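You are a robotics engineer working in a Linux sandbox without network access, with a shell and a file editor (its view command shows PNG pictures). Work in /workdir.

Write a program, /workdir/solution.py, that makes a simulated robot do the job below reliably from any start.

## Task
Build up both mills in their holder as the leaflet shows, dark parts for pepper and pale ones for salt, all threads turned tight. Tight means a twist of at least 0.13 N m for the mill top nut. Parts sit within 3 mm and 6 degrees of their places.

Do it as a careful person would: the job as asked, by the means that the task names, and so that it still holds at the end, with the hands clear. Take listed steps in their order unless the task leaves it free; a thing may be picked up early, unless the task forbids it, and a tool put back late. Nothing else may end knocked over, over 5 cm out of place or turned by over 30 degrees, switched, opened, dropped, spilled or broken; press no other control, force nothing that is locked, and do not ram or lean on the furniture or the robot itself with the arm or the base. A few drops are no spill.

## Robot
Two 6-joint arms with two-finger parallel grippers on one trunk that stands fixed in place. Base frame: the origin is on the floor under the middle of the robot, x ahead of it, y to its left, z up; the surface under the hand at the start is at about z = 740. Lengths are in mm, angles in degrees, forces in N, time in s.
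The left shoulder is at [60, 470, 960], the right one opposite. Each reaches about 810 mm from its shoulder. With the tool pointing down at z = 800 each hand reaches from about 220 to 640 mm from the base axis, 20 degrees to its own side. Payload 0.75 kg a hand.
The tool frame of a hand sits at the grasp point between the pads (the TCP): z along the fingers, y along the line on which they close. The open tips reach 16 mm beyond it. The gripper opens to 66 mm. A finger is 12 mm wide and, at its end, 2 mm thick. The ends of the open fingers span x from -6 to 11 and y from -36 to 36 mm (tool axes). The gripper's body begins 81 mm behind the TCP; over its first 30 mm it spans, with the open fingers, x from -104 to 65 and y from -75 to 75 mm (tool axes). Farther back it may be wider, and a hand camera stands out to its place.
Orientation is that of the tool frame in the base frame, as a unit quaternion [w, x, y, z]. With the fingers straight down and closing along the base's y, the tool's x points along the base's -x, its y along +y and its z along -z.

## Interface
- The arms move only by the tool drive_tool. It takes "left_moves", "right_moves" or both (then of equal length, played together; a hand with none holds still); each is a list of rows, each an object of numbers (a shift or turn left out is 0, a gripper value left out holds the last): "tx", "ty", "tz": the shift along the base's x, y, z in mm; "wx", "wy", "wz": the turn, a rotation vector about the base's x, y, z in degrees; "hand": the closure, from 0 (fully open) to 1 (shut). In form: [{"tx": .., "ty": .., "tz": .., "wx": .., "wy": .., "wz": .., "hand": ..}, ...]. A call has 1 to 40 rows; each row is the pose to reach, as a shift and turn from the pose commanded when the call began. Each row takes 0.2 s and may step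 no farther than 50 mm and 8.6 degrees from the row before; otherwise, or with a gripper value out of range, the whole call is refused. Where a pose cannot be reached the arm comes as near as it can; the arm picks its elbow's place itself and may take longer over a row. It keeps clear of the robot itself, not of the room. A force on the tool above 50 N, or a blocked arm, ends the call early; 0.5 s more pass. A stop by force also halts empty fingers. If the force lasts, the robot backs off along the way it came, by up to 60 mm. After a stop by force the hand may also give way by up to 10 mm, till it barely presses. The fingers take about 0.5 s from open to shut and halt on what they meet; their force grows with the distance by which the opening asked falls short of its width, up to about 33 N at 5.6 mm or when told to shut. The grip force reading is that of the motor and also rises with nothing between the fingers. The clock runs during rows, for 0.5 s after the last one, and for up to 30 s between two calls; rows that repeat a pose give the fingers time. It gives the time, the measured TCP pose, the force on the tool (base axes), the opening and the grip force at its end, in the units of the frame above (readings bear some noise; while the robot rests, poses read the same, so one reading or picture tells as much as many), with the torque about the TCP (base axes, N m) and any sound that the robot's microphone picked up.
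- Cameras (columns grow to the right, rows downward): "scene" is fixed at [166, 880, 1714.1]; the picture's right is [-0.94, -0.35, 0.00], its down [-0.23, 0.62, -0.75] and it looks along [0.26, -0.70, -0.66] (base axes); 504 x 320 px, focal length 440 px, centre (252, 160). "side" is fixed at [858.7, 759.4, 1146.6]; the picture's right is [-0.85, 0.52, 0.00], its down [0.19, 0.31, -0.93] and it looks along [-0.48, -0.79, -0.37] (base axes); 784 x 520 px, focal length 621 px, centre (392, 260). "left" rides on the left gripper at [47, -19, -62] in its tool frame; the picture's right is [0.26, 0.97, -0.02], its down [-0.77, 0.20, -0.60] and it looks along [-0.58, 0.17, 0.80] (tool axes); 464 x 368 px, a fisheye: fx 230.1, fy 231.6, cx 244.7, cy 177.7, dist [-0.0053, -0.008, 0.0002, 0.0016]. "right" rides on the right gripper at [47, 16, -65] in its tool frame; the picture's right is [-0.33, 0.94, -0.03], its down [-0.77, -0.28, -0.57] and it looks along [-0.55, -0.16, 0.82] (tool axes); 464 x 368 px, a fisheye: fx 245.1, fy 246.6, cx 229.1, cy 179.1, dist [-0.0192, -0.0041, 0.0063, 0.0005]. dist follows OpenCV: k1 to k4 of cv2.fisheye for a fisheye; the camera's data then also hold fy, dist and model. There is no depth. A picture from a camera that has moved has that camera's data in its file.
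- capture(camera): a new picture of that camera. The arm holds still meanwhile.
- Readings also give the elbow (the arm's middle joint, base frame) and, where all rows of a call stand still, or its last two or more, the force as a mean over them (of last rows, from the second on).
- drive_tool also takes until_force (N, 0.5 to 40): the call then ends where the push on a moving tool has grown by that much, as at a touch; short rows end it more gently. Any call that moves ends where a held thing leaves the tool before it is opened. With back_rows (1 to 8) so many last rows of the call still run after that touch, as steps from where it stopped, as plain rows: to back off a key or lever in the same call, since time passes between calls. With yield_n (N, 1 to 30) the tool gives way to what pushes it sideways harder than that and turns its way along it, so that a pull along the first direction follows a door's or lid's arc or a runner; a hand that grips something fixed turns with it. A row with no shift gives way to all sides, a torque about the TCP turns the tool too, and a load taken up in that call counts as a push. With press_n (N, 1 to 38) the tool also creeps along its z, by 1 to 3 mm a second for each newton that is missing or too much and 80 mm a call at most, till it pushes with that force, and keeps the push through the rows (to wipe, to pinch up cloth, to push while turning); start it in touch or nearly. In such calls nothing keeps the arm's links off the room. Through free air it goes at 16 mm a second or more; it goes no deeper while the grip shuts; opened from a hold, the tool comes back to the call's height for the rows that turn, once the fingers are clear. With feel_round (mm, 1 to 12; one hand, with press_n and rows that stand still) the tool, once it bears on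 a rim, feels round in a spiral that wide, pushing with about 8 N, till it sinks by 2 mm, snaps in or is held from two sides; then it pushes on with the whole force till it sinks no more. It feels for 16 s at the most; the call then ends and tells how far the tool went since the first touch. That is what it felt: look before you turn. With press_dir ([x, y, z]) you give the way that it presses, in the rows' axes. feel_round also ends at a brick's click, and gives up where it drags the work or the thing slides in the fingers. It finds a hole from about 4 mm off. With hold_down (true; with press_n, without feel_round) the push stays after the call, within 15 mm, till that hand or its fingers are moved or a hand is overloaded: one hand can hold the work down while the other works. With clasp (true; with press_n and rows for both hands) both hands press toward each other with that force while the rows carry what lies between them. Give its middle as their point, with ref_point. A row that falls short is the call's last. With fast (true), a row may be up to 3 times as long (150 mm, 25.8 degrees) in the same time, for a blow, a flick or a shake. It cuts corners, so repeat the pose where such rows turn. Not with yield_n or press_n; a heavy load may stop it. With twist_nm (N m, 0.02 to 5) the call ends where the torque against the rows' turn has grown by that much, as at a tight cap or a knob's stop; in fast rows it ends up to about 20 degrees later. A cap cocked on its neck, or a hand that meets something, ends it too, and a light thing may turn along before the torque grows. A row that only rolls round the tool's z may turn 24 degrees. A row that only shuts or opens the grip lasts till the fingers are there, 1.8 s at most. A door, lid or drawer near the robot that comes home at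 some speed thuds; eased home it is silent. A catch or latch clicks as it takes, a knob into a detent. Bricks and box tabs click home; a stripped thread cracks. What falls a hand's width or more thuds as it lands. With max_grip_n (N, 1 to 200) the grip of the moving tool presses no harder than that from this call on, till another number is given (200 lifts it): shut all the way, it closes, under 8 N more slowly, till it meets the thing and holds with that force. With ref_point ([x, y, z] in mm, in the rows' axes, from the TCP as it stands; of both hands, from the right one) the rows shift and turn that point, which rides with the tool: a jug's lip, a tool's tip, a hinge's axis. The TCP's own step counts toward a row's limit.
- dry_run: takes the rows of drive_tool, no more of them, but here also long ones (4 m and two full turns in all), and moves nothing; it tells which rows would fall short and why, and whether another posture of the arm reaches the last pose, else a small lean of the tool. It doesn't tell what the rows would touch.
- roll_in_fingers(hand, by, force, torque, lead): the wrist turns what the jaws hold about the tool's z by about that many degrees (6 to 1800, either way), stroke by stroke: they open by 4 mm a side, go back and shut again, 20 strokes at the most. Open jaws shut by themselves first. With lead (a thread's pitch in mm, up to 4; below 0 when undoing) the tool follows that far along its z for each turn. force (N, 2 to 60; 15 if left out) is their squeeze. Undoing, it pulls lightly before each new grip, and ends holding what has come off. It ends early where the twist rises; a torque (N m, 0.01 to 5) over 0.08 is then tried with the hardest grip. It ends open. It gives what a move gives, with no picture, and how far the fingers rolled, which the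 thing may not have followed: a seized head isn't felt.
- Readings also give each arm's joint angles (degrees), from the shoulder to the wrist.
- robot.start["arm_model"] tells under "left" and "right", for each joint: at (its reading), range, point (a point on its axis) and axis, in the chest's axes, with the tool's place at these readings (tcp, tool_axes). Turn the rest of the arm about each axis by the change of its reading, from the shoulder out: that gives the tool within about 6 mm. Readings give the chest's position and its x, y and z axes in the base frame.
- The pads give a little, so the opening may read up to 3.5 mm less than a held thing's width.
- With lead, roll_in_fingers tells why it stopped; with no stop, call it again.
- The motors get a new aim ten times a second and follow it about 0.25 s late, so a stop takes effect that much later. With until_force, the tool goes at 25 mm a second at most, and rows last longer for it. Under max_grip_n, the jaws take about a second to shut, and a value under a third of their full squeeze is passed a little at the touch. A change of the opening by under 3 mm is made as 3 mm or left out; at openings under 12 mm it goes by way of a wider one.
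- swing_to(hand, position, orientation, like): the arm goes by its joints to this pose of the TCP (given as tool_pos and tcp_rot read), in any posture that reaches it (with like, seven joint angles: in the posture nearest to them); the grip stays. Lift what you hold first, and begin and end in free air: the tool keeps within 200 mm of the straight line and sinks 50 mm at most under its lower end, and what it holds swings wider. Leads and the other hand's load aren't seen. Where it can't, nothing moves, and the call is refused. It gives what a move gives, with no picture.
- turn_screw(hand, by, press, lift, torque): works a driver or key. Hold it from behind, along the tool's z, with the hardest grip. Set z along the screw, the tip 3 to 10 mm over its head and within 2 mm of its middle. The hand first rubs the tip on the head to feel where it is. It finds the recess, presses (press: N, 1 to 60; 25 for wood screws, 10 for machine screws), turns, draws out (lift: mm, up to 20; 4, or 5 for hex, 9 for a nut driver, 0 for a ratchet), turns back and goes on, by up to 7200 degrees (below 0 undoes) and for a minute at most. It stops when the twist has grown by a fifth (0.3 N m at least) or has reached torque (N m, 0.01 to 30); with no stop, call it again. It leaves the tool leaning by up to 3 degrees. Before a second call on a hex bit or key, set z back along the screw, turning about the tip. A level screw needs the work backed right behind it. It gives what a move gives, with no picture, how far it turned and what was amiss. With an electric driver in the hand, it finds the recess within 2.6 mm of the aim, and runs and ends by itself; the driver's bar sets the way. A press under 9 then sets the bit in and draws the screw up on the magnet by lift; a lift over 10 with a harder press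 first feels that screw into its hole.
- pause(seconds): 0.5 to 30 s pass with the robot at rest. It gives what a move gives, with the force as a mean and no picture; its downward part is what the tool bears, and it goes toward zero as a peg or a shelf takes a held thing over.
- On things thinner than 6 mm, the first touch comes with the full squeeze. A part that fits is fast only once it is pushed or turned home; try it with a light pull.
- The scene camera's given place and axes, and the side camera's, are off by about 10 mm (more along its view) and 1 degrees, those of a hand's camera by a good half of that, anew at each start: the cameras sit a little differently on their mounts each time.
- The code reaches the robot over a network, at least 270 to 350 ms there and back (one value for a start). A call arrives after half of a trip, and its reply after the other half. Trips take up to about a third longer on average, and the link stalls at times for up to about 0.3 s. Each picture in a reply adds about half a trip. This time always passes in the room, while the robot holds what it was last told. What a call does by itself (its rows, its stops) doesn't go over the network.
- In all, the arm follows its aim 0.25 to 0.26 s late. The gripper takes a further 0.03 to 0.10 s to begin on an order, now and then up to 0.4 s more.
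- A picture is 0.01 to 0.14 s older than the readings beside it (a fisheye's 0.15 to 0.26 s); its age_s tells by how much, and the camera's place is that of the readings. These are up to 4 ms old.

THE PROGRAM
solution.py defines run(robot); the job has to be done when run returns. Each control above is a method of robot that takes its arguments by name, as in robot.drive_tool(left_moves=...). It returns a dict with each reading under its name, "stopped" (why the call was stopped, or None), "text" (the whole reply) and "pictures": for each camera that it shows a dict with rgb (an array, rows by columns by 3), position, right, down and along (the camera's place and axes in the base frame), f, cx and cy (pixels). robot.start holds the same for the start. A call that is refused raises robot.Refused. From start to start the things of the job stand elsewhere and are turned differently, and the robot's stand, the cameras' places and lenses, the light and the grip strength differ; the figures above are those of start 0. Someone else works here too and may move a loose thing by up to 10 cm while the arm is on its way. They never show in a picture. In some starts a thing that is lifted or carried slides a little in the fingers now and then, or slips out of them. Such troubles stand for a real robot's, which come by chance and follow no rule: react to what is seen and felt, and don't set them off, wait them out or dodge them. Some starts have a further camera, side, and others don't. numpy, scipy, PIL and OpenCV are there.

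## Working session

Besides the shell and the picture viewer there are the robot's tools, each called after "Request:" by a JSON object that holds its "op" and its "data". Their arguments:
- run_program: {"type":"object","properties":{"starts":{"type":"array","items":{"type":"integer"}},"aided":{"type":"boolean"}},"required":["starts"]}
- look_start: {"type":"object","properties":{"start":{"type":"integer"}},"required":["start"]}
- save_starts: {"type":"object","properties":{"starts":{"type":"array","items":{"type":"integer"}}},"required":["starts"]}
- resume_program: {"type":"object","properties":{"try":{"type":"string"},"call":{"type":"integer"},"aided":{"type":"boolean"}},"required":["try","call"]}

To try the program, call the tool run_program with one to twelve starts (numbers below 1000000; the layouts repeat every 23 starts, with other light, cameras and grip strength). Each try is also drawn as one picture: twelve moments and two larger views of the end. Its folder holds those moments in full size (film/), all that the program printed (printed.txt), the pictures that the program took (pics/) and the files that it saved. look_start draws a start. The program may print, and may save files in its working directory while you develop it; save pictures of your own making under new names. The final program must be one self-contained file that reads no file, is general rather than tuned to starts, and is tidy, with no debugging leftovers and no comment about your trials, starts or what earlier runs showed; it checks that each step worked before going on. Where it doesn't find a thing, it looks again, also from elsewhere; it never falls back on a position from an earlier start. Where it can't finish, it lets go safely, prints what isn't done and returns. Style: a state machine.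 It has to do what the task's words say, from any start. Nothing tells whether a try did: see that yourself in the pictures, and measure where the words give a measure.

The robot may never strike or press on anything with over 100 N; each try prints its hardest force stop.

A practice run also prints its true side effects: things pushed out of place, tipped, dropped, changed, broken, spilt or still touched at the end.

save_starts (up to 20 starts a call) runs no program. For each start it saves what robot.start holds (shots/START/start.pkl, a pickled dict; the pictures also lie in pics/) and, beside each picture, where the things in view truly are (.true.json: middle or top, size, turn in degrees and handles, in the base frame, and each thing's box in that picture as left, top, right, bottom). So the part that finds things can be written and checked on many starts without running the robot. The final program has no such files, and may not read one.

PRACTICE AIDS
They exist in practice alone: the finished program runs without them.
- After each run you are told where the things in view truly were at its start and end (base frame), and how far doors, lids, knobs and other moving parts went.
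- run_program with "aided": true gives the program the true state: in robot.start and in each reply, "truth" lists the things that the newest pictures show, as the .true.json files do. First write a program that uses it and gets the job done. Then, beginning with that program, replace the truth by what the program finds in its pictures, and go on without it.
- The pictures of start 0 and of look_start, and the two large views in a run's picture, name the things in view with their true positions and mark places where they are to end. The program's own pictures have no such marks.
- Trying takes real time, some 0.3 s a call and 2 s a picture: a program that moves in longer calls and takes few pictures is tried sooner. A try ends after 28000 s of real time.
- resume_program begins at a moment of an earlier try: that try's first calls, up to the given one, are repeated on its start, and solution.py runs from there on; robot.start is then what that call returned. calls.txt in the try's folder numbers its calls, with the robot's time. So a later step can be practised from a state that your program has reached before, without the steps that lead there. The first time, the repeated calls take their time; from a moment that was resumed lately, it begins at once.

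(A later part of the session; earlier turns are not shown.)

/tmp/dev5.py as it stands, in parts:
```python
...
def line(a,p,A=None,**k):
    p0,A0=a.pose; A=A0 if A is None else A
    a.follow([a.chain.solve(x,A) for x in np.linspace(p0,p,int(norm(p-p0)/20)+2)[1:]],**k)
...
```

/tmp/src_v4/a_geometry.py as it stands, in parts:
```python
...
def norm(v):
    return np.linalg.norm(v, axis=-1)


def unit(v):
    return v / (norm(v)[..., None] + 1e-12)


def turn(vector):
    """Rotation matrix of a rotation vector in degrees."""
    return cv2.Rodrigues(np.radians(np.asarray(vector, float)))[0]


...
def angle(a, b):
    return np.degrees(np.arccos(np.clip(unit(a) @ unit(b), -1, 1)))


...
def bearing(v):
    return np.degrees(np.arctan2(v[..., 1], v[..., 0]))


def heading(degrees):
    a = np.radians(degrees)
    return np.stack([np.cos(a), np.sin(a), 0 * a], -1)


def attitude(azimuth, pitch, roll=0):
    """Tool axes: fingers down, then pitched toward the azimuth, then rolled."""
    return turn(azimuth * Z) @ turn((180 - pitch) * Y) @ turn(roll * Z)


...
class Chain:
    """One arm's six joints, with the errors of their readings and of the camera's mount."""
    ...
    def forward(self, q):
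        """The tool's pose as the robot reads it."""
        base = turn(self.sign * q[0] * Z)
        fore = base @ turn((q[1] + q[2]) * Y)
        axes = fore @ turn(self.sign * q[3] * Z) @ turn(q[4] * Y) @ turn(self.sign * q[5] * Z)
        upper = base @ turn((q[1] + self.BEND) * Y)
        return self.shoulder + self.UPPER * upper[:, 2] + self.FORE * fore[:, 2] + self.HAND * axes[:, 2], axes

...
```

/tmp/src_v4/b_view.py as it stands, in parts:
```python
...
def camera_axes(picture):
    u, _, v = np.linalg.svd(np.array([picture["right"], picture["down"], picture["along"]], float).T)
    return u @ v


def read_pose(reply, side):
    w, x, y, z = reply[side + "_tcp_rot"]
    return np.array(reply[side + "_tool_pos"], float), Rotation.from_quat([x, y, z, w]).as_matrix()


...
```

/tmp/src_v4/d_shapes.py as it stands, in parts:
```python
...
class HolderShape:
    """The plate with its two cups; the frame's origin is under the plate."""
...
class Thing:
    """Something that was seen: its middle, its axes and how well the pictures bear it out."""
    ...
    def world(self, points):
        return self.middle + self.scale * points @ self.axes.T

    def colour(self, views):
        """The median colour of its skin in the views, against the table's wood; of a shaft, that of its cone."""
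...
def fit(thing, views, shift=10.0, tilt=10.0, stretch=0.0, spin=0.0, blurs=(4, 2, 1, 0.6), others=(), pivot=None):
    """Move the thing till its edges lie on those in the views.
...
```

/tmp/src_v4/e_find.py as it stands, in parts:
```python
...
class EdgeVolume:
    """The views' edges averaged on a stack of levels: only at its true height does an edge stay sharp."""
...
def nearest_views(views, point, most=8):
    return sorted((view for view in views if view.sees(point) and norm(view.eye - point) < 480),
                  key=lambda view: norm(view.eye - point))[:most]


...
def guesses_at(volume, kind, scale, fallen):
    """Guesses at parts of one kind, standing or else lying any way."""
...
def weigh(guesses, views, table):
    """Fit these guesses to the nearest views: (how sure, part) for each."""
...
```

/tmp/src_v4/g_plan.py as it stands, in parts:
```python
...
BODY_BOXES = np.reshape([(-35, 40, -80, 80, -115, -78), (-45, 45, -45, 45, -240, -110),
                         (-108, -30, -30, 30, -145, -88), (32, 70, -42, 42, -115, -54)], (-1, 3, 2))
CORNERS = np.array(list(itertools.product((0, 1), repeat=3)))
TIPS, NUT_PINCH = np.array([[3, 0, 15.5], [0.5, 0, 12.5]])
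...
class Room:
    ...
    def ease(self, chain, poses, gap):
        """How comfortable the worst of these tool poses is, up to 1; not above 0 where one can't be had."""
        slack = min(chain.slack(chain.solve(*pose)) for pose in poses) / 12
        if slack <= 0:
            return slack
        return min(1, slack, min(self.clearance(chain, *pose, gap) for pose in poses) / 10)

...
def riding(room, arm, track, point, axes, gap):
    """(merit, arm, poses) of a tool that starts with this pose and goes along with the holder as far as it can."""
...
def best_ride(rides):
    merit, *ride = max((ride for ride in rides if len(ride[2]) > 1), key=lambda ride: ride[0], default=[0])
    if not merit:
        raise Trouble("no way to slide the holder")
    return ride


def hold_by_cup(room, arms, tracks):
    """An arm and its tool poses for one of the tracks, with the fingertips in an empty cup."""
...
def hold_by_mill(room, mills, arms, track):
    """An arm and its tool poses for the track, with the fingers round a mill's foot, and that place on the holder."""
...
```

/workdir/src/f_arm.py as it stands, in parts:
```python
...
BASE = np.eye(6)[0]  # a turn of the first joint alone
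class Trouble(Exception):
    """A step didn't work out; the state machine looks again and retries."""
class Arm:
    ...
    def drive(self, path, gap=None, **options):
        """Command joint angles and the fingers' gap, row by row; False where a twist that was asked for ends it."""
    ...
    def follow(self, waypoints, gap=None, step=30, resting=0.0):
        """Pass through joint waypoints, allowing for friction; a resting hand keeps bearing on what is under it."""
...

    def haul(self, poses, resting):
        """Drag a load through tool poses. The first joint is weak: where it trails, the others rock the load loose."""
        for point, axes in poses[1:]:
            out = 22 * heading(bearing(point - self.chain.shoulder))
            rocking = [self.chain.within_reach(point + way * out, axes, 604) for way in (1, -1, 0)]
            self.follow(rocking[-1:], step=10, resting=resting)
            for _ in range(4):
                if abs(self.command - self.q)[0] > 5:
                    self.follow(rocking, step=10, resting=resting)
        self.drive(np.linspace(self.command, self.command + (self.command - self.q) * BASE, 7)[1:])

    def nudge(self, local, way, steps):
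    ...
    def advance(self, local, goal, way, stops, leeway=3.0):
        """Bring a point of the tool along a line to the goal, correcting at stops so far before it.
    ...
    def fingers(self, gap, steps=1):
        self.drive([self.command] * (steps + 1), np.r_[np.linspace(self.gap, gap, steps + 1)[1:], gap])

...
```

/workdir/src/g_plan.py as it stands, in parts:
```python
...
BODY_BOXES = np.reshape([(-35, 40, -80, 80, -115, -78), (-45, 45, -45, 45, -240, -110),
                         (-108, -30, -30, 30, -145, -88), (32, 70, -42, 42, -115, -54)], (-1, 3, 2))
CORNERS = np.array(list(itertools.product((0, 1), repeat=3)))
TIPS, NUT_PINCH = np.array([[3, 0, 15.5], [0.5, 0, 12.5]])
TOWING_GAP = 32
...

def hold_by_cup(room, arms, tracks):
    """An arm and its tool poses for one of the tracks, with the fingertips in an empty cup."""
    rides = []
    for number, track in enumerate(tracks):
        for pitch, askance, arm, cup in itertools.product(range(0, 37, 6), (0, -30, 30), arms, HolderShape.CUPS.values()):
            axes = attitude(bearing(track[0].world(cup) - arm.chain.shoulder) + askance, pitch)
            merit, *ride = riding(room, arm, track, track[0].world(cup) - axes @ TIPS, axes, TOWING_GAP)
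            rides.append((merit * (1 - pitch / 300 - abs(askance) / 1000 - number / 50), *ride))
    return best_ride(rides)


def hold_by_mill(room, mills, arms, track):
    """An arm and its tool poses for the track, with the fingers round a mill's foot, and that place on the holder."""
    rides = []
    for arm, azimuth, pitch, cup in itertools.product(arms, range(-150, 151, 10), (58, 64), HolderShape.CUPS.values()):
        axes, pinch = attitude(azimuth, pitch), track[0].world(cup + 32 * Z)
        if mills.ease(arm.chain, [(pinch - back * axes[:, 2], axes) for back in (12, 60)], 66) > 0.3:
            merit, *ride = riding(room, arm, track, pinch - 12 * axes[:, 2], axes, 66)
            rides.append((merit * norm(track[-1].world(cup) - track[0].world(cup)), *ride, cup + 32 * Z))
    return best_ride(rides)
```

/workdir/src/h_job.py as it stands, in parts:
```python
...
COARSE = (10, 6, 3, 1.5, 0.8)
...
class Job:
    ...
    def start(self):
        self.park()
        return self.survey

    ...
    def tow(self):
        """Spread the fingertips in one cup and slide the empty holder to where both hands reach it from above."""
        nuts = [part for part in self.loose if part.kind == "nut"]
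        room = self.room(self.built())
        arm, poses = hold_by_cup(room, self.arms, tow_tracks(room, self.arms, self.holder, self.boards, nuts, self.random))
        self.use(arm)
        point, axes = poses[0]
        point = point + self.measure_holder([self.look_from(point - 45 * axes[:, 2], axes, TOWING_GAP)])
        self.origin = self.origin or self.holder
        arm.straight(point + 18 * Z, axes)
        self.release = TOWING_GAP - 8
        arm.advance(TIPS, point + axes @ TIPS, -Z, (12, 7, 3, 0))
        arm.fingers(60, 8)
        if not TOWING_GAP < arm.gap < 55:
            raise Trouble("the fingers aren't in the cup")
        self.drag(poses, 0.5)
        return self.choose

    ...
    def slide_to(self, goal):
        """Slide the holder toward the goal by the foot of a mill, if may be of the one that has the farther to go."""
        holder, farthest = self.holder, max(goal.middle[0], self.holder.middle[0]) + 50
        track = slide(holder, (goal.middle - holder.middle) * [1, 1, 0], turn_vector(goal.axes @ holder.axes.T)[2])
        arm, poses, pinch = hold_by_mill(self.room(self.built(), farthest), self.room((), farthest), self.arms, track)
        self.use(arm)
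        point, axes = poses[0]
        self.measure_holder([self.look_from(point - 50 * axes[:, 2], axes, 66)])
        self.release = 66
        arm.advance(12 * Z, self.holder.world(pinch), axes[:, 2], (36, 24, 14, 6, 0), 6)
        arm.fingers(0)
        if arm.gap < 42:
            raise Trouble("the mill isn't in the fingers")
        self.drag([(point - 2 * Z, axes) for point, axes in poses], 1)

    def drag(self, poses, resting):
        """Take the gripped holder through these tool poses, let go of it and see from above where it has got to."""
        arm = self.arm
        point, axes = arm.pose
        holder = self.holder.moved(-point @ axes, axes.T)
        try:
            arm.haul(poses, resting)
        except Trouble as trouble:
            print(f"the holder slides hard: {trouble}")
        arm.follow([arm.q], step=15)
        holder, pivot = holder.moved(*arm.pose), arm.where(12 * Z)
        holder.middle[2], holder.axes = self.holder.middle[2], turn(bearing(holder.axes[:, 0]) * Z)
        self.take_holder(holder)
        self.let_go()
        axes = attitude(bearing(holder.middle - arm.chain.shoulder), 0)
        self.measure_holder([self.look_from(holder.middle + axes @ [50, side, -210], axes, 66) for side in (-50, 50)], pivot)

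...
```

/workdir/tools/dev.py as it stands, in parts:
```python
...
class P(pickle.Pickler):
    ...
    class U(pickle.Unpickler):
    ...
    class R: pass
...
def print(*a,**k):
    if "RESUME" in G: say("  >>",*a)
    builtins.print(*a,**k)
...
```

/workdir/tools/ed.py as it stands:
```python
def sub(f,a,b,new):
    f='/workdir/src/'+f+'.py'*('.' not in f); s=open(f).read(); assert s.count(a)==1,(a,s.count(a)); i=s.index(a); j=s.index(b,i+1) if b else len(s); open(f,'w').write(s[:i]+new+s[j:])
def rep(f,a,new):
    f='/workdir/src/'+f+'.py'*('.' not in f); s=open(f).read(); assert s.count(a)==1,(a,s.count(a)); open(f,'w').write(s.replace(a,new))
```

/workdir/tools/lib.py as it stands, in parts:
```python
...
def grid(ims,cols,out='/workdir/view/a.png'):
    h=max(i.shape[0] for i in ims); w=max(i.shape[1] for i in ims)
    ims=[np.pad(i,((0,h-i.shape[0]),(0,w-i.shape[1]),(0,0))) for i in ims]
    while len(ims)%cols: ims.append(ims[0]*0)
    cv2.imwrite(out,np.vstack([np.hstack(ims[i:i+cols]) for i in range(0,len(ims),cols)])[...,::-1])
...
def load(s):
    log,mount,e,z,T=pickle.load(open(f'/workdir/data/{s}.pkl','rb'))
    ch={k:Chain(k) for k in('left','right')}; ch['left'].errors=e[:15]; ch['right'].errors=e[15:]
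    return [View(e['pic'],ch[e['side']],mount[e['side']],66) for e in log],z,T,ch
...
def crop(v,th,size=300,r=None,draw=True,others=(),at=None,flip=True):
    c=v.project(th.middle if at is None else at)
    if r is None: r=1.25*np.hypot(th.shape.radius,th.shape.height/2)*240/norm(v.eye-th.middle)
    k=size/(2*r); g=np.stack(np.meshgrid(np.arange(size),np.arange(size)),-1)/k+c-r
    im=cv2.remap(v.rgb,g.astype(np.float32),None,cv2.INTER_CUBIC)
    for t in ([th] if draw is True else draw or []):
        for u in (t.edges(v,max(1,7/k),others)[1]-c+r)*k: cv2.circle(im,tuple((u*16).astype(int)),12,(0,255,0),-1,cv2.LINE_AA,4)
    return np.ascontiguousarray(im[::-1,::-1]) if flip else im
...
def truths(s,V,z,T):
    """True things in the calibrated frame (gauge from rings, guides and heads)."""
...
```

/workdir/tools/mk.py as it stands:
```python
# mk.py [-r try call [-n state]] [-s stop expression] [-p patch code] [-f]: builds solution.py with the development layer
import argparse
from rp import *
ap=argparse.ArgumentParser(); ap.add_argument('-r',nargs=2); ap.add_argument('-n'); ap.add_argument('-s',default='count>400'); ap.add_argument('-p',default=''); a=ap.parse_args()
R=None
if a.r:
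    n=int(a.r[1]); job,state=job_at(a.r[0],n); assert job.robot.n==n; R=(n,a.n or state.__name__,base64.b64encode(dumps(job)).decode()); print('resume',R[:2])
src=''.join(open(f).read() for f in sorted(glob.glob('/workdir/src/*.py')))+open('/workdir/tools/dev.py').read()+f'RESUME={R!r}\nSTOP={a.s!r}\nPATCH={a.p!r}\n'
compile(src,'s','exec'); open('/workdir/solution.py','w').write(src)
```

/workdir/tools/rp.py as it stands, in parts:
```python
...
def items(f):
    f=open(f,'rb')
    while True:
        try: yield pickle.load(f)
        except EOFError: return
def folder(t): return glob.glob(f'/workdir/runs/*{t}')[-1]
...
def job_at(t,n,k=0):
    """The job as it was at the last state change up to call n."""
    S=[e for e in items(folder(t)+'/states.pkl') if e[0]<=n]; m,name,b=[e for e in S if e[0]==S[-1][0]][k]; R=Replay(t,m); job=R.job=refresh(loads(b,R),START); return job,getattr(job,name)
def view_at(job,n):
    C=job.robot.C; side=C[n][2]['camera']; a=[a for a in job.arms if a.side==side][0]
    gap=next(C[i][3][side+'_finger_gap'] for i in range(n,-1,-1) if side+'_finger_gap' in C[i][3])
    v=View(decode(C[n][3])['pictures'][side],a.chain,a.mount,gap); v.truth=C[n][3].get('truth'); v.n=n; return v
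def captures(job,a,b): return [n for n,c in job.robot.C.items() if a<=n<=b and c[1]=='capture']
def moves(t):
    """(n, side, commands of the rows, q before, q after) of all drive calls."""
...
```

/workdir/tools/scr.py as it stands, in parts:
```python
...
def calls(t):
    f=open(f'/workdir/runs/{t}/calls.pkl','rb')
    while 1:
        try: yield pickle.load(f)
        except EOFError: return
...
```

View /workdir/view/a.png

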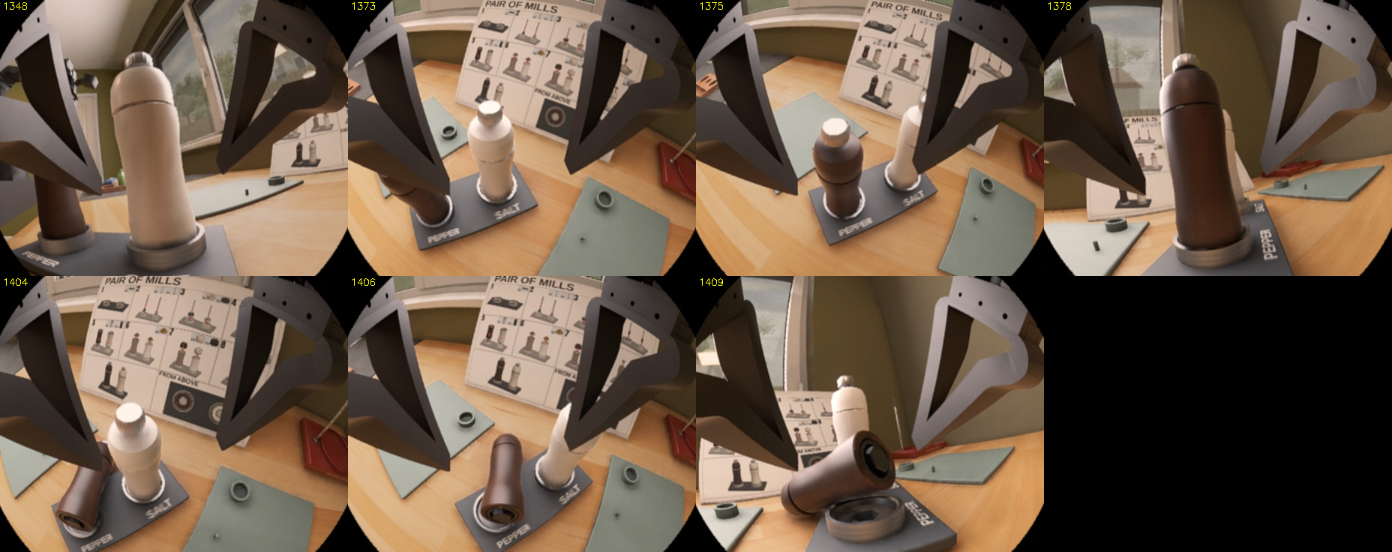

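```bash
cd /workdir; ls shots | tr '\n' ' '; tools/py <<'E'
ims=[]
for d in sorted(glob.glob('/workdir/shots/*/start.pkl'))[:12]:
    S=pickle.load(open(d,'rb'))
    if 'side' not in S['pictures'] or len(ims)>1: continue
    P=S['pictures']['side']; A=camera_axes(P); p,R=read_pose(S,'left')
    def pr(x): l=(p+x@R.T-P['position'])@A; return np.array([P['cx'],P['cy']])+P['f']*l[...,:2]/l[...,2:]
    c=pr(np.array([0,0,-70.])); k=4; r=85
    g=np.stack(np.meshgrid(np.arange(2*r*k),np.arange(2*r*k)),-1)/k+c-r
    im=cv2.remap(np.asarray(P['rgb'],np.uint8),g.astype(np.float32),None,cv2.INTER_CUBIC); im=np.uint8(255*(im/255)**.55)
    for b,col in zip(BODY_BOXES[2:],((255,0,0),(0,255,0))):
        C=b[np.arange(3),CORNERS]; U=((pr(C)-c+r)*k).astype(int)
        for i in range(8):
            for j in range(i):
                if abs(CORNERS[i]-CORNERS[j]).sum()==1: cv2.line(im,tuple(U[i]),tuple(U[j]),col,1)
    for x in([47,-19,-62.],[3,33,15.5],[3,-33,15.5]): cv2.circle(im,tuple(((pr(np.array(x))-c+r)*k).astype(int)),3,(255,255,0),-1)
    print(unit((P['position']-p)@R)); ims.append(im)
grid(ims,2)
E
```

```text
0 1 10 11 12 13 14 16 17 18 19 2 20 21 22 23 24 25 26 27 28 3 38 5 6 7 8 9 [-0.6  0.8 -0.2]
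[ 0.3  0.9 -0.3]
```

View /workdir/view/a.png

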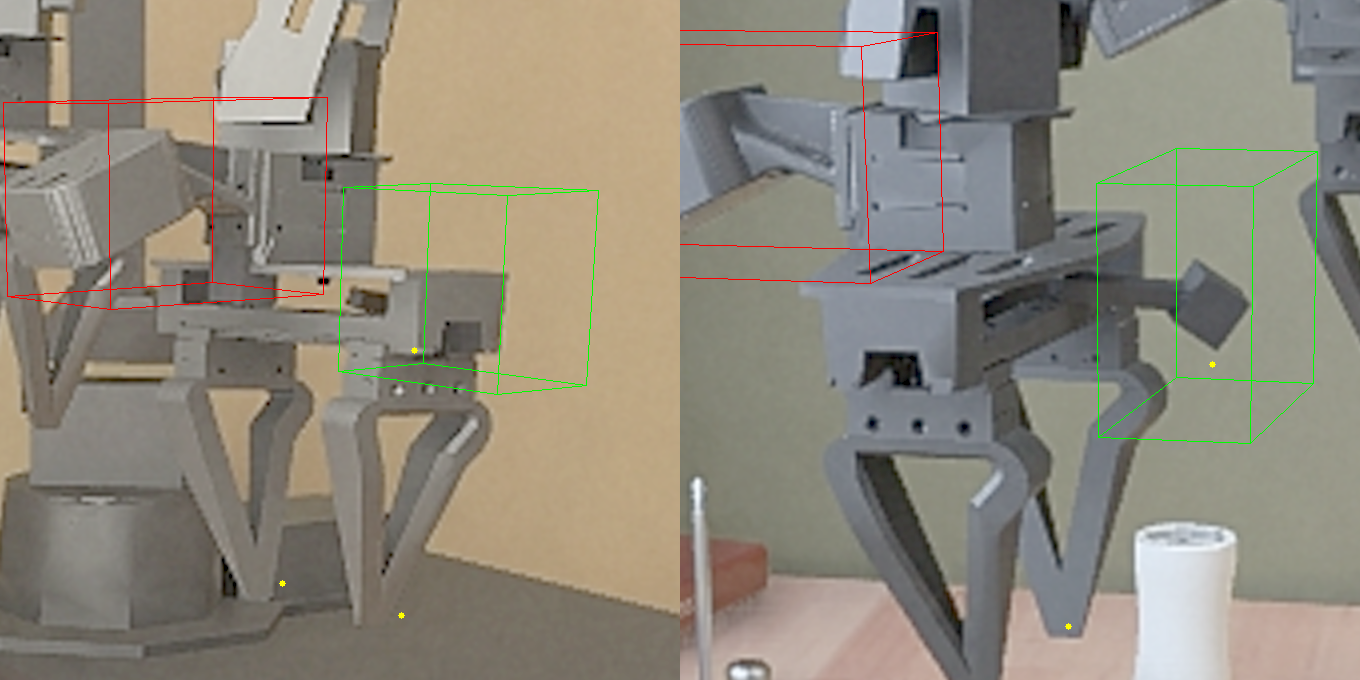

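```bash
cd /workdir/tools; python3 - <<'E'
from ed import *
rep('g_plan','(32, 70, -42, 42, -115, -54)','(32, 66, -42, 42, -115, -61)')
rep('g_plan','TIPS, NUT_PINCH = np.array([[3, 0, 15.5], [0.5, 0, 12.5]])','TIPS, NUT_PINCH, CUP_PINCH = np.array([[3, 0, 15.5], [0.5, 0, 12.5], [2, 0, 8]])')
rep('g_plan','def hold_by_cup(','def hold_in_cup(')
sub('g_plan','def hold_by_mill(',None,'''def hold_round_cup(room, mills, arms, track):
    """An arm and its tool poses for the track, with the fingers round a cup, and that place on the holder."""
    rides = []
    for arm, azimuth, pitch, cup in itertools.product(arms, range(-150, 151, 10), (54, 57), HolderShape.CUPS.values()):
        axes = attitude(azimuth, pitch)
        point = track[0].world(cup + 3 * Z) - axes @ CUP_PINCH
        if mills.ease(arm.chain, [(point - back * axes[:, 2], axes) for back in (12, 50)], 76) > 0.3:
            merit, *ride = riding(room, arm, track, point, axes, 66)
            rides.append((merit * norm(track[-1].world(cup) - track[0].world(cup)), *ride, cup + 3 * Z))
    return best_ride(rides)
''')
rep('h_job','hold_by_cup(','hold_in_cup(')
rep('h_job','hold_by_mill(','hold_round_cup(')
rep('h_job','by the foot of a mill, if may be of the one','by one of its cups, if may be by the one')
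rep('h_job','''        arm.advance(12 * Z, self.holder.world(pinch), axes[:, 2], (36, 24, 14, 6, 0), 6)
        arm.fingers(0)
        if arm.gap < 42:
            raise Trouble("the mill isn't in the fingers")
        self.drag([(point - 2 * Z, axes) for point, axes in poses], 1)
''','''        if not arm.advance(CUP_PINCH, self.holder.world(pinch), axes[:, 2], (38, 28, 20, 13, 8, 4, 1.5, 0), 5):
            raise Trouble("the fingers don't get round the cup")
        arm.fingers(0)
        if arm.gap < 55:
            raise Trouble("the cup isn't in the fingers")
        self.drag(poses)
''')
rep('h_job','self.drag(poses, 0.5)','self.drag(poses)')
rep('h_job','def drag(self, poses, resting)','def drag(self, poses)')
rep('h_job','arm.haul(poses, resting)','arm.haul(poses)')
rep('f_arm','def haul(self, poses, resting)','def haul(self, poses)')
rep('f_arm','self.follow(rocking[-1:], step=10, resting=resting)','self.follow(rocking[-1:], step=10, resting=0.5)')
rep('f_arm','self.follow(rocking, step=10, resting=resting)','self.follow(rocking, step=10, resting=0.5)')
E
cat > hl.py <<'E'
# hl.py RUN FROM TO: the drag, call by call: place, base lag, gap
from rp import *
t=sys.argv[1]; C={c[0]:c for c in items(folder(t)+'/calls.pkl')}
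for n,side,cs,q0,q1 in moves(t):
    r=C[n][3]
    if int(sys.argv[2])<=n<=int(sys.argv[3]) and r[side+'_finger_force']>10: print(n,len(cs)-1,*Chain(side).forward(q1)[0].round().astype(int),'%.1f'%(cs[-1]-q1)[0],r[side+'_finger_gap'],end=' | ')
E
python3 mk.py -r 035_start17 1343 -s 'count>6 or name=="start"'
```

```text
resume (1343, 'choose')
```

Request:
{"op": "resume_program", "data": {"try": "035_start17", "call": 1343, "aided": true}}

```text
start 17: the program ran to its end; ended at 2443 s after 102 calls; force stops 0; side effects: none; picture: runs/037_start17/film.png
truly, at the start (base frame, mm): mill holder middle [595.0, -204.0, 760.0], turned -20.0 degrees; pepper grinder shaft middle [620.0, -345.0, 832.0], turned -131.0 degrees; pepper grinder ring middle [662.0, 93.0, 761.0], turned -143.0 degrees; mill spring middle [586.0, 41.0, 767.0], turned -119.0 degrees; pepper mill body middle [580.0, 263.0, 797.0], turned 86.0 degrees; shaft guide middle [507.0, 60.0, 762.0], turned 99.0 degrees; pepper mill head middle [575.0, 160.0, 771.0], turned 74.0 degrees; salt grinder shaft middle [642.0, -5.0, 832.0], turned -146.0 degrees; salt grinder ring middle [443.0, -273.0, 759.0], turned -124.0 degrees; mill spring middle [536.0, -304.0, 767.0], turned -62.0 degrees; salt mill body middle [494.0, -450.0, 805.0], turned -169.0 degrees; shaft guide middle [530.0, -399.0, 762.0], turned 84.0 degrees; salt mill head middle [470.0, -351.0, 771.0], turned 118.0 degrees; mill top nut middle [467.0, 192.0, 755.0], turned 91.0 degrees; mill top nut middle [578.0, -517.0, 762.0], turned -93.0 degrees; parts board middle [532.0, -400.0, 756.0], turned -100.0 degrees
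truly, at the end (base frame, mm): mill holder middle [594.0, -208.0, 760.0], turned -22.0 degrees; pepper mill body middle [545.0, -182.0, 819.0], turned -28.0 degrees; pepper mill head middle [546.0, -182.0, 889.0], turned 124.0 degrees; salt mill body middle [646.0, -223.0, 819.0], turned -170.0 degrees; salt mill head middle [645.0, -224.0, 889.0], turned 142.0 degrees; mill top nut middle [545.0, -183.0, 916.0], turned 129.0 degrees; mill top nut middle [646.0, -223.0, 916.0], turned -50.0 degrees; parts board middle [532.0, -400.0, 756.0], turned -100.0 degrees
the holder slides hard: stopped in row 6 (right hand): the arm was blocked; the commanded pose is now the measured one
pepper mill: built up and tight
salt mill: built up and tight
```

```bash
cd /workdir; tools/lg 037_start17 0 2000; cd tools; python3 hl.py 037_start17 0 2000
```

```text
1343 choose 14
1343 put_back 14
1348 holder holder [329.1 -5.4 747.4] mv [-0.1 3.8 1.1] tilt 0.0 m 0.18 tf [-5.1 -4.6 12.6] tilt 0 dyaw -2
 adv 1356 True (-9.7 -25.9 25.4) (-7.3 -20.9 17.3) (-6.0 -16.1 11.0) (-3.6 -10.1 7.4) (-1.5 -6.6 4.6) (-1.4 -3.0 2.0) (0.6 -0.8 0.9) (-0.3 -0.3 -0.4)
1377 holder holder [520.9 -137.8 746.] mv [-30.7 -44.8 -1.4] tilt 0.0 m 0.39 tf [-5.9 -0.2 14.] tilt 0 dyaw -0
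1377 put_back 14
1380 holder holder [523.9 -138. 747.8] mv [3. -0.3 1.7] tilt 0.0 m 0.24 tf [-8.9 0. 12.2] tilt 0 dyaw -0
 adv 1388 True (-26.8 14.6 20.7) (-19.7 11.3 16.4) (-14.1 8.7 11.2) (-9.3 5.1 7.6) (-8.0 4.1 4.9) (-5.4 2.9 2.6) (-2.7 1.3 -0.1) (-0.8 0.4 -0.9)
 ! 1401 {} stopped in row 6 (right hand): the arm was blocked
 >> the holder slides hard: stopped in row 6 (right hand): the arm was blocked
1410 holder holder [571.4 -163.4 746.4] mv [36.8 28.7 -1.4] tilt 0.0 m 0.36 tf [-5.4 -0.6 13.6] tilt 0 dyaw 0
1410 put_back 14
1413 holder holder [575. -163.4 747.4] mv [3.6 0. 1.] tilt 0.0 m 0.31 tf [-9. -0.6 12.6] tilt 0 dyaw 0
 adv 1421 True (-27.8 12.6 23.7) (-21.0 7.7 16.4) (-14.7 5.2 11.7) (-10.1 3.9 7.6) (-6.4 1.7 3.6) (-3.4 1.5 2.6) (-1.5 0.9 1.0) (0.0 0.3 0.0)
1441 holder holder [600. -207. 746.] mv [37.1 26.3 -1.4] tilt 0.0 m 0.36 tf [-6. -1. 14.] tilt 0 dyaw 0
1441 put_back 14
1441 finish 14
 >> pepper mill: built up and tight
 >> salt mill: built up and tight
1357 2 375 -39 784 0.1 61.9 | 1358 5 375 -42 784 -3.5 61.9 | 1359 5 391 -49 783 -5.0 61.9 | 1360 5 419 -63 783 -5.0 61.9 | 1361 12 440 -88 782 -1.5 61.9 | 1362 5 452 -85 782 -4.2 61.9 | 1363 5 475 -94 782 -5.1 61.9 | 1364 12 495 -122 782 -1.4 61.9 | 1365 5 510 -119 781 -4.0 61.9 | 1366 5 532 -124 781 -5.2 61.9 | 1367 12 551 -155 781 -1.5 61.9 | 1368 5 570 -152 781 -3.7 61.9 | 1369 6 570 -152 781 -7.5 61.9 | 1370 7 570 -153 781 0.1 61.9 | 1389 2 471 -120 780 -0.8 63.0 | 1390 2 471 -120 780 -0.8 63.0 | 1391 3 471 -120 780 -1.9 63.0 | 1392 3 471 -120 780 -3.0 63.0 | 1393 3 471 -119 780 -4.1 63.0 | 1394 3 480 -122 780 -4.2 62.8 | 1395 3 480 -121 780 -5.4 62.8 | 1396 12 497 -143 780 -2.6 62.8 | 1397 3 499 -142 780 -3.6 62.8 | 1398 3 508 -144 780 -3.8 62.8 | 1399 3 508 -144 780 -4.9 62.8 | 1400 3 520 -148 780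 -4.7 62.8 | 1401 6 520 -149 780 -9.3 62.8 | 1402 3 520 -148 780 -9.2 62.8 | 1422 2 523 -148 781 -0.1 61.9 | 1423 2 523 -148 781 -0.0 61.9 | 1424 2 523 -149 781 -0.6 61.9 | 1425 2 523 -149 780 -1.1 61.9 | 1426 2 523 -149 780 -1.6 61.9 | 1427 2 522 -150 781 -2.1 62.2 | 1428 2 522 -150 781 -2.5 62.2 | 1429 2 522 -150 781 -3.1 62.2 | 1430 2 522 -150 781 -3.6 62.2 | 1431 2 522 -150 781 -4.1 62.2 | 1432 2 522 -150 781 -4.6 62.2 | 1433 6 552 -191 781 -3.8 62.2 | 1434 4 552 -191 781 0.0 62.2 | 
```

```bash
cd /workdir/tools; python3 - <<'E'
from ed import *
rep('f_arm','''        self.drive(np.linspace(self.command, self.command + (self.command - self.q) * BASE, 7)[1:])
''','''        trail = (self.command - self.q) * BASE
        self.drive(np.linspace(self.command, self.command - trail + np.clip(2 * trail, -8, 8), 7)[1:])
''')
E
grep -h loose ../runs/03*_start8/dev.txt | grep -o "nut([^ ]*" | tr '\n' ' '; cat t_find.py; ./py <<'E'
V,z,T,ch=load(8); TT,k=truths(8,V,z,T); ims=[]
for kind,name,c,tilt,yaw in TT:
    if kind=='nut': print(c,tilt,yaw,z)
c=[t[2] for t in TT if t[0]=='nut' and t[3]>20][0]
vol=EdgeVolume(V,z)
R=sorted(weigh(guesses_at(vol,'nut',k,True)+guesses_at(vol,'nut',k,False),V,z),key=lambda e:-e[0])
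R=[r for r in R if not any(norm(r[1].middle[:2]-t[2][:2])<30 for t in TT if t[0]!='nut')]
for s,t in R[:9]: print('%.2f'%s,t.middle,'%.0f'%t.tilt,'%.2f'%t.margin,t.colour(nearest_views(V,t.middle)))
true=[r[1] for r in R if norm(r[1].middle-c)<12][0]; false=[r[1] for r in R if r[1].middle[0]>690][0]
for th in(true,false):
    for v in nearest_views(V,th.middle)[:6]: ims.append(crop(v,th,220,r=26))
    while len(ims)%6: ims.append(ims[0]*0)
grid(ims,6)
E
```

```text
nut(539,345):0.94 nut(542,-440)L36:0.42 nut(539,345):0.88 nut(721,23)L33:0.46 nut(539,345):0.92 nut(728,50)L120:0.60 nut(728,49)L121:0.64 nut(726,48)L118:0.61 nut(726,47)L118:0.50 from lib import *
for s in map(int,sys.argv[1:]):
    V,z,T,ch=load(s); TT,k=truths(s,V,z,T); t0=time.time()
    E=EdgeVolume(V,z); H=find_holder(E,V,None,[]); h=[t for t in TT if t[0]=='holder'][0]
    F=find_parts(E,V,[(kk,m if kk in SHADED else None) for kk in STEPS for m in MILLS],[H],[],[]); o=[]
    for th in F:
        t=min(TT,key=lambda t:norm(t[2]-th.middle)); d=th.middle-t[2]
        if t[0]!=th.kind or norm(d)>2.5 or (th.shade and th.shade not in t[1]) or abs(th.tilt-t[3])>6 or th.sure<.45 or t[3]>40: o.append(f'\n      {th.kind} {th.shade} {th.sure:.2f} {d.round(1)} tilt {th.tilt:.0f}/{t[3]} axis {bearing(th.axis):.0f} {t[1]} {t[4]}')
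    print(s,len(F),'H',(H.world(14.3*Z)-h[2]).round(1),round(wrap(bearing(H.axes[:,0])-h[4]),1),round(H.scale-k,3),round(H.margin,2),'t',round(time.time()-t0),*o); del E
    pickle.dump([(t.kind,t.middle,t.axes,t.scale,t.shade) for t in [H]+F],open(f'/workdir/data/found{s}.pkl','wb'))
import resource; print("peak MB",resource.getrusage(0).ru_maxrss//1000)
[539.4 344.8 753.1] 0 27.0 743.7818233594858
[ 541.8 -437.3  756.1] 83 -17.0 743.7818233594858
0.94 [539.8 345.  751.4] 0 0.31 [ 0.1 -0.4 -0.1]
0.94 [539.8 345.  751.4] 0 0.31 [ 0.1 -0.4 -0.1]
0.75 [575.4 -99.8 756.3] 0 0.25 [ 0.  -0.7 -0.2]
0.75 [575.4 -99.8 756.3] 0 0.25 [ 0.  -0.7 -0.2]
0.73 [523.4  -6.1 756.6] 0 0.24 [ 0.2 -0.7 -0.2]
0.73 [523.5  -6.1 756.5] 0 0.24 [ 0.2 -0.7 -0.2]
0.51 [618.1 -81.6 747.6] 78 0.20 [ 0.2 -0.7 -0.2]
0.40 [ 541.8 -440.5  754.3] 36 0.13 [-0.3 -0.1 -0.1]
0.38 [ 631.4 -111.4  749.8] 0 0.14 [ 0.1 -0.7 -0.2]
```

View /workdir/view/a.png

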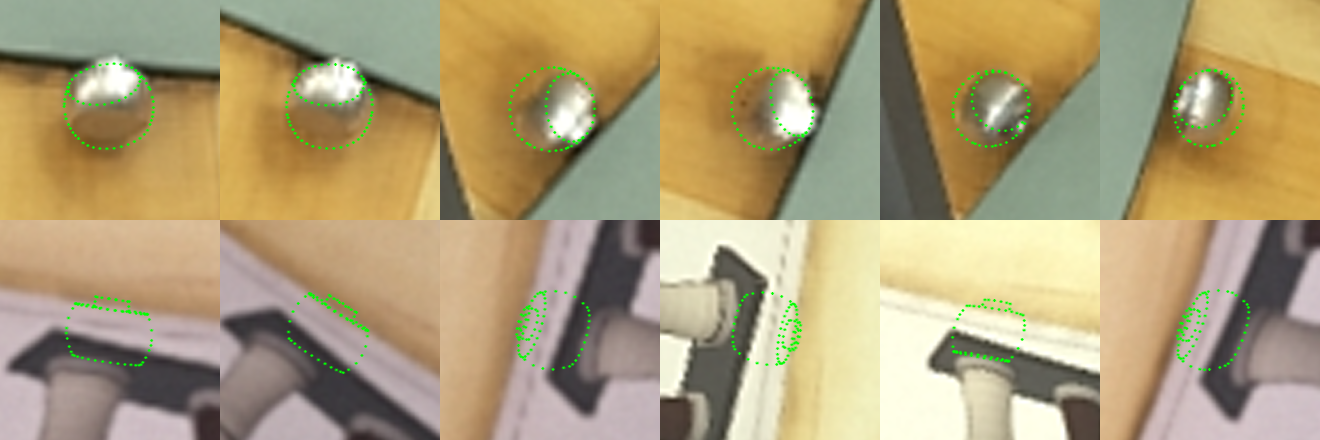

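```bash
cd /workdir; grep -HE "fit [0-9]+ (pick|measure_held) nut.* tilt ([3-9][0-9]|1[0-9][0-9])$" runs/0[23]*/dev.txt | sed -E 's/runs.//; s/.dev.txt: *fit//' | tr -s ' ' | cut -c1-170 | head; tools/py <<'E'
job,_=job_at('031_start6',1262)
V=[view_at(job,n) for n in captures(job,1258,1268)][-2:]
t=[t for t in V[-1].truth if 'nut' in t['name'] and t['tilt']>40][0]; print(t)
k=job.holder.scale; ims=[]
G=[fit(Thing('nut',t['centre'],turn(tl*heading(a)),k),V,4,sp,blurs=COARSE) for tl,sp in((0,8),(30,8),(88,4),(180,8)) for a in range(0,360,20)]
G.sort(key=lambda g:-g.margin); seen=[]
for g in G:
    if all(angle(g.axis,s.axis)>12 for s in seen): seen.append(g)
for g in seen[:7]: print('%.2f tilt %.0f az %.0f'%(g.margin,g.tilt,bearing(g.axis)),g.middle,'floor %.1f'%(g.floor-job.table))
for v in V: ims+=[crop(v,seen[0],260,r=48,draw=[])]+[crop(v,g,260,r=48,at=seen[0].middle) for g in seen[:4]]
grid(ims,5)
E
```

```text
031_start6 1268 pick nut [ 613.5 -143.5 762. ] moved [-1.4 -0.4 -0.5] tilt 27.1 m 0.19 true-fit [-245.5 -24.5 8. ] tilt 90
031_start6 1268 pick nut [ 613.4 -143.7 762.3] moved [-0.2 -0.2 0.3] tilt 24.8 m 0.23 true-fit [-245.4 -24.3 7.7] tilt 90
{'name': 'mill top nut', 'centre': [368.0, -168.0, 770.0], 'size': [24.0, 24.0, 18.0], 'yaw': 6.0, 'tilt': 90, 'foot_top_z': [754.0, 786.0]}
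0.00 tilt 0 az 0 [ 368. -168.  770.] floor 14.7
0.00 tilt 30 az -90 [ 368. -168.  770.] floor 13.3
0.00 tilt 30 az -50 [ 368. -168.  770.] floor 13.3
0.00 tilt 30 az -10 [ 368. -168.  770.] floor 13.3
0.00 tilt 30 az 30 [ 368. -168.  770.] floor 13.3
0.00 tilt 30 az 70 [ 368. -168.  770.] floor 13.3
0.00 tilt 30 az 110 [ 368. -168.  770.] floor 13.3
```

View /workdir/view/a.png

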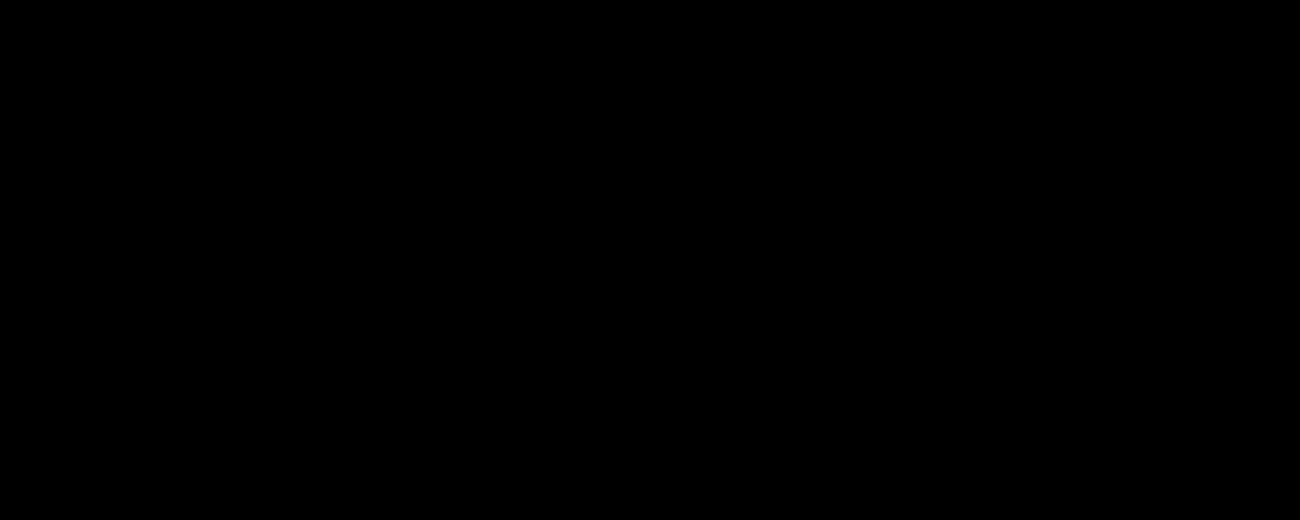

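```bash
cd /workdir/tools; rm -rf /tmp/src_v5; cp -r ../src /tmp/src_v5; python3 mk.py -s 'count>300 or job.visits["recover"]>3'; df -h /workdir | tail -1
```

```text
/dev/vda        252G  4.4G   77G   6% /
```

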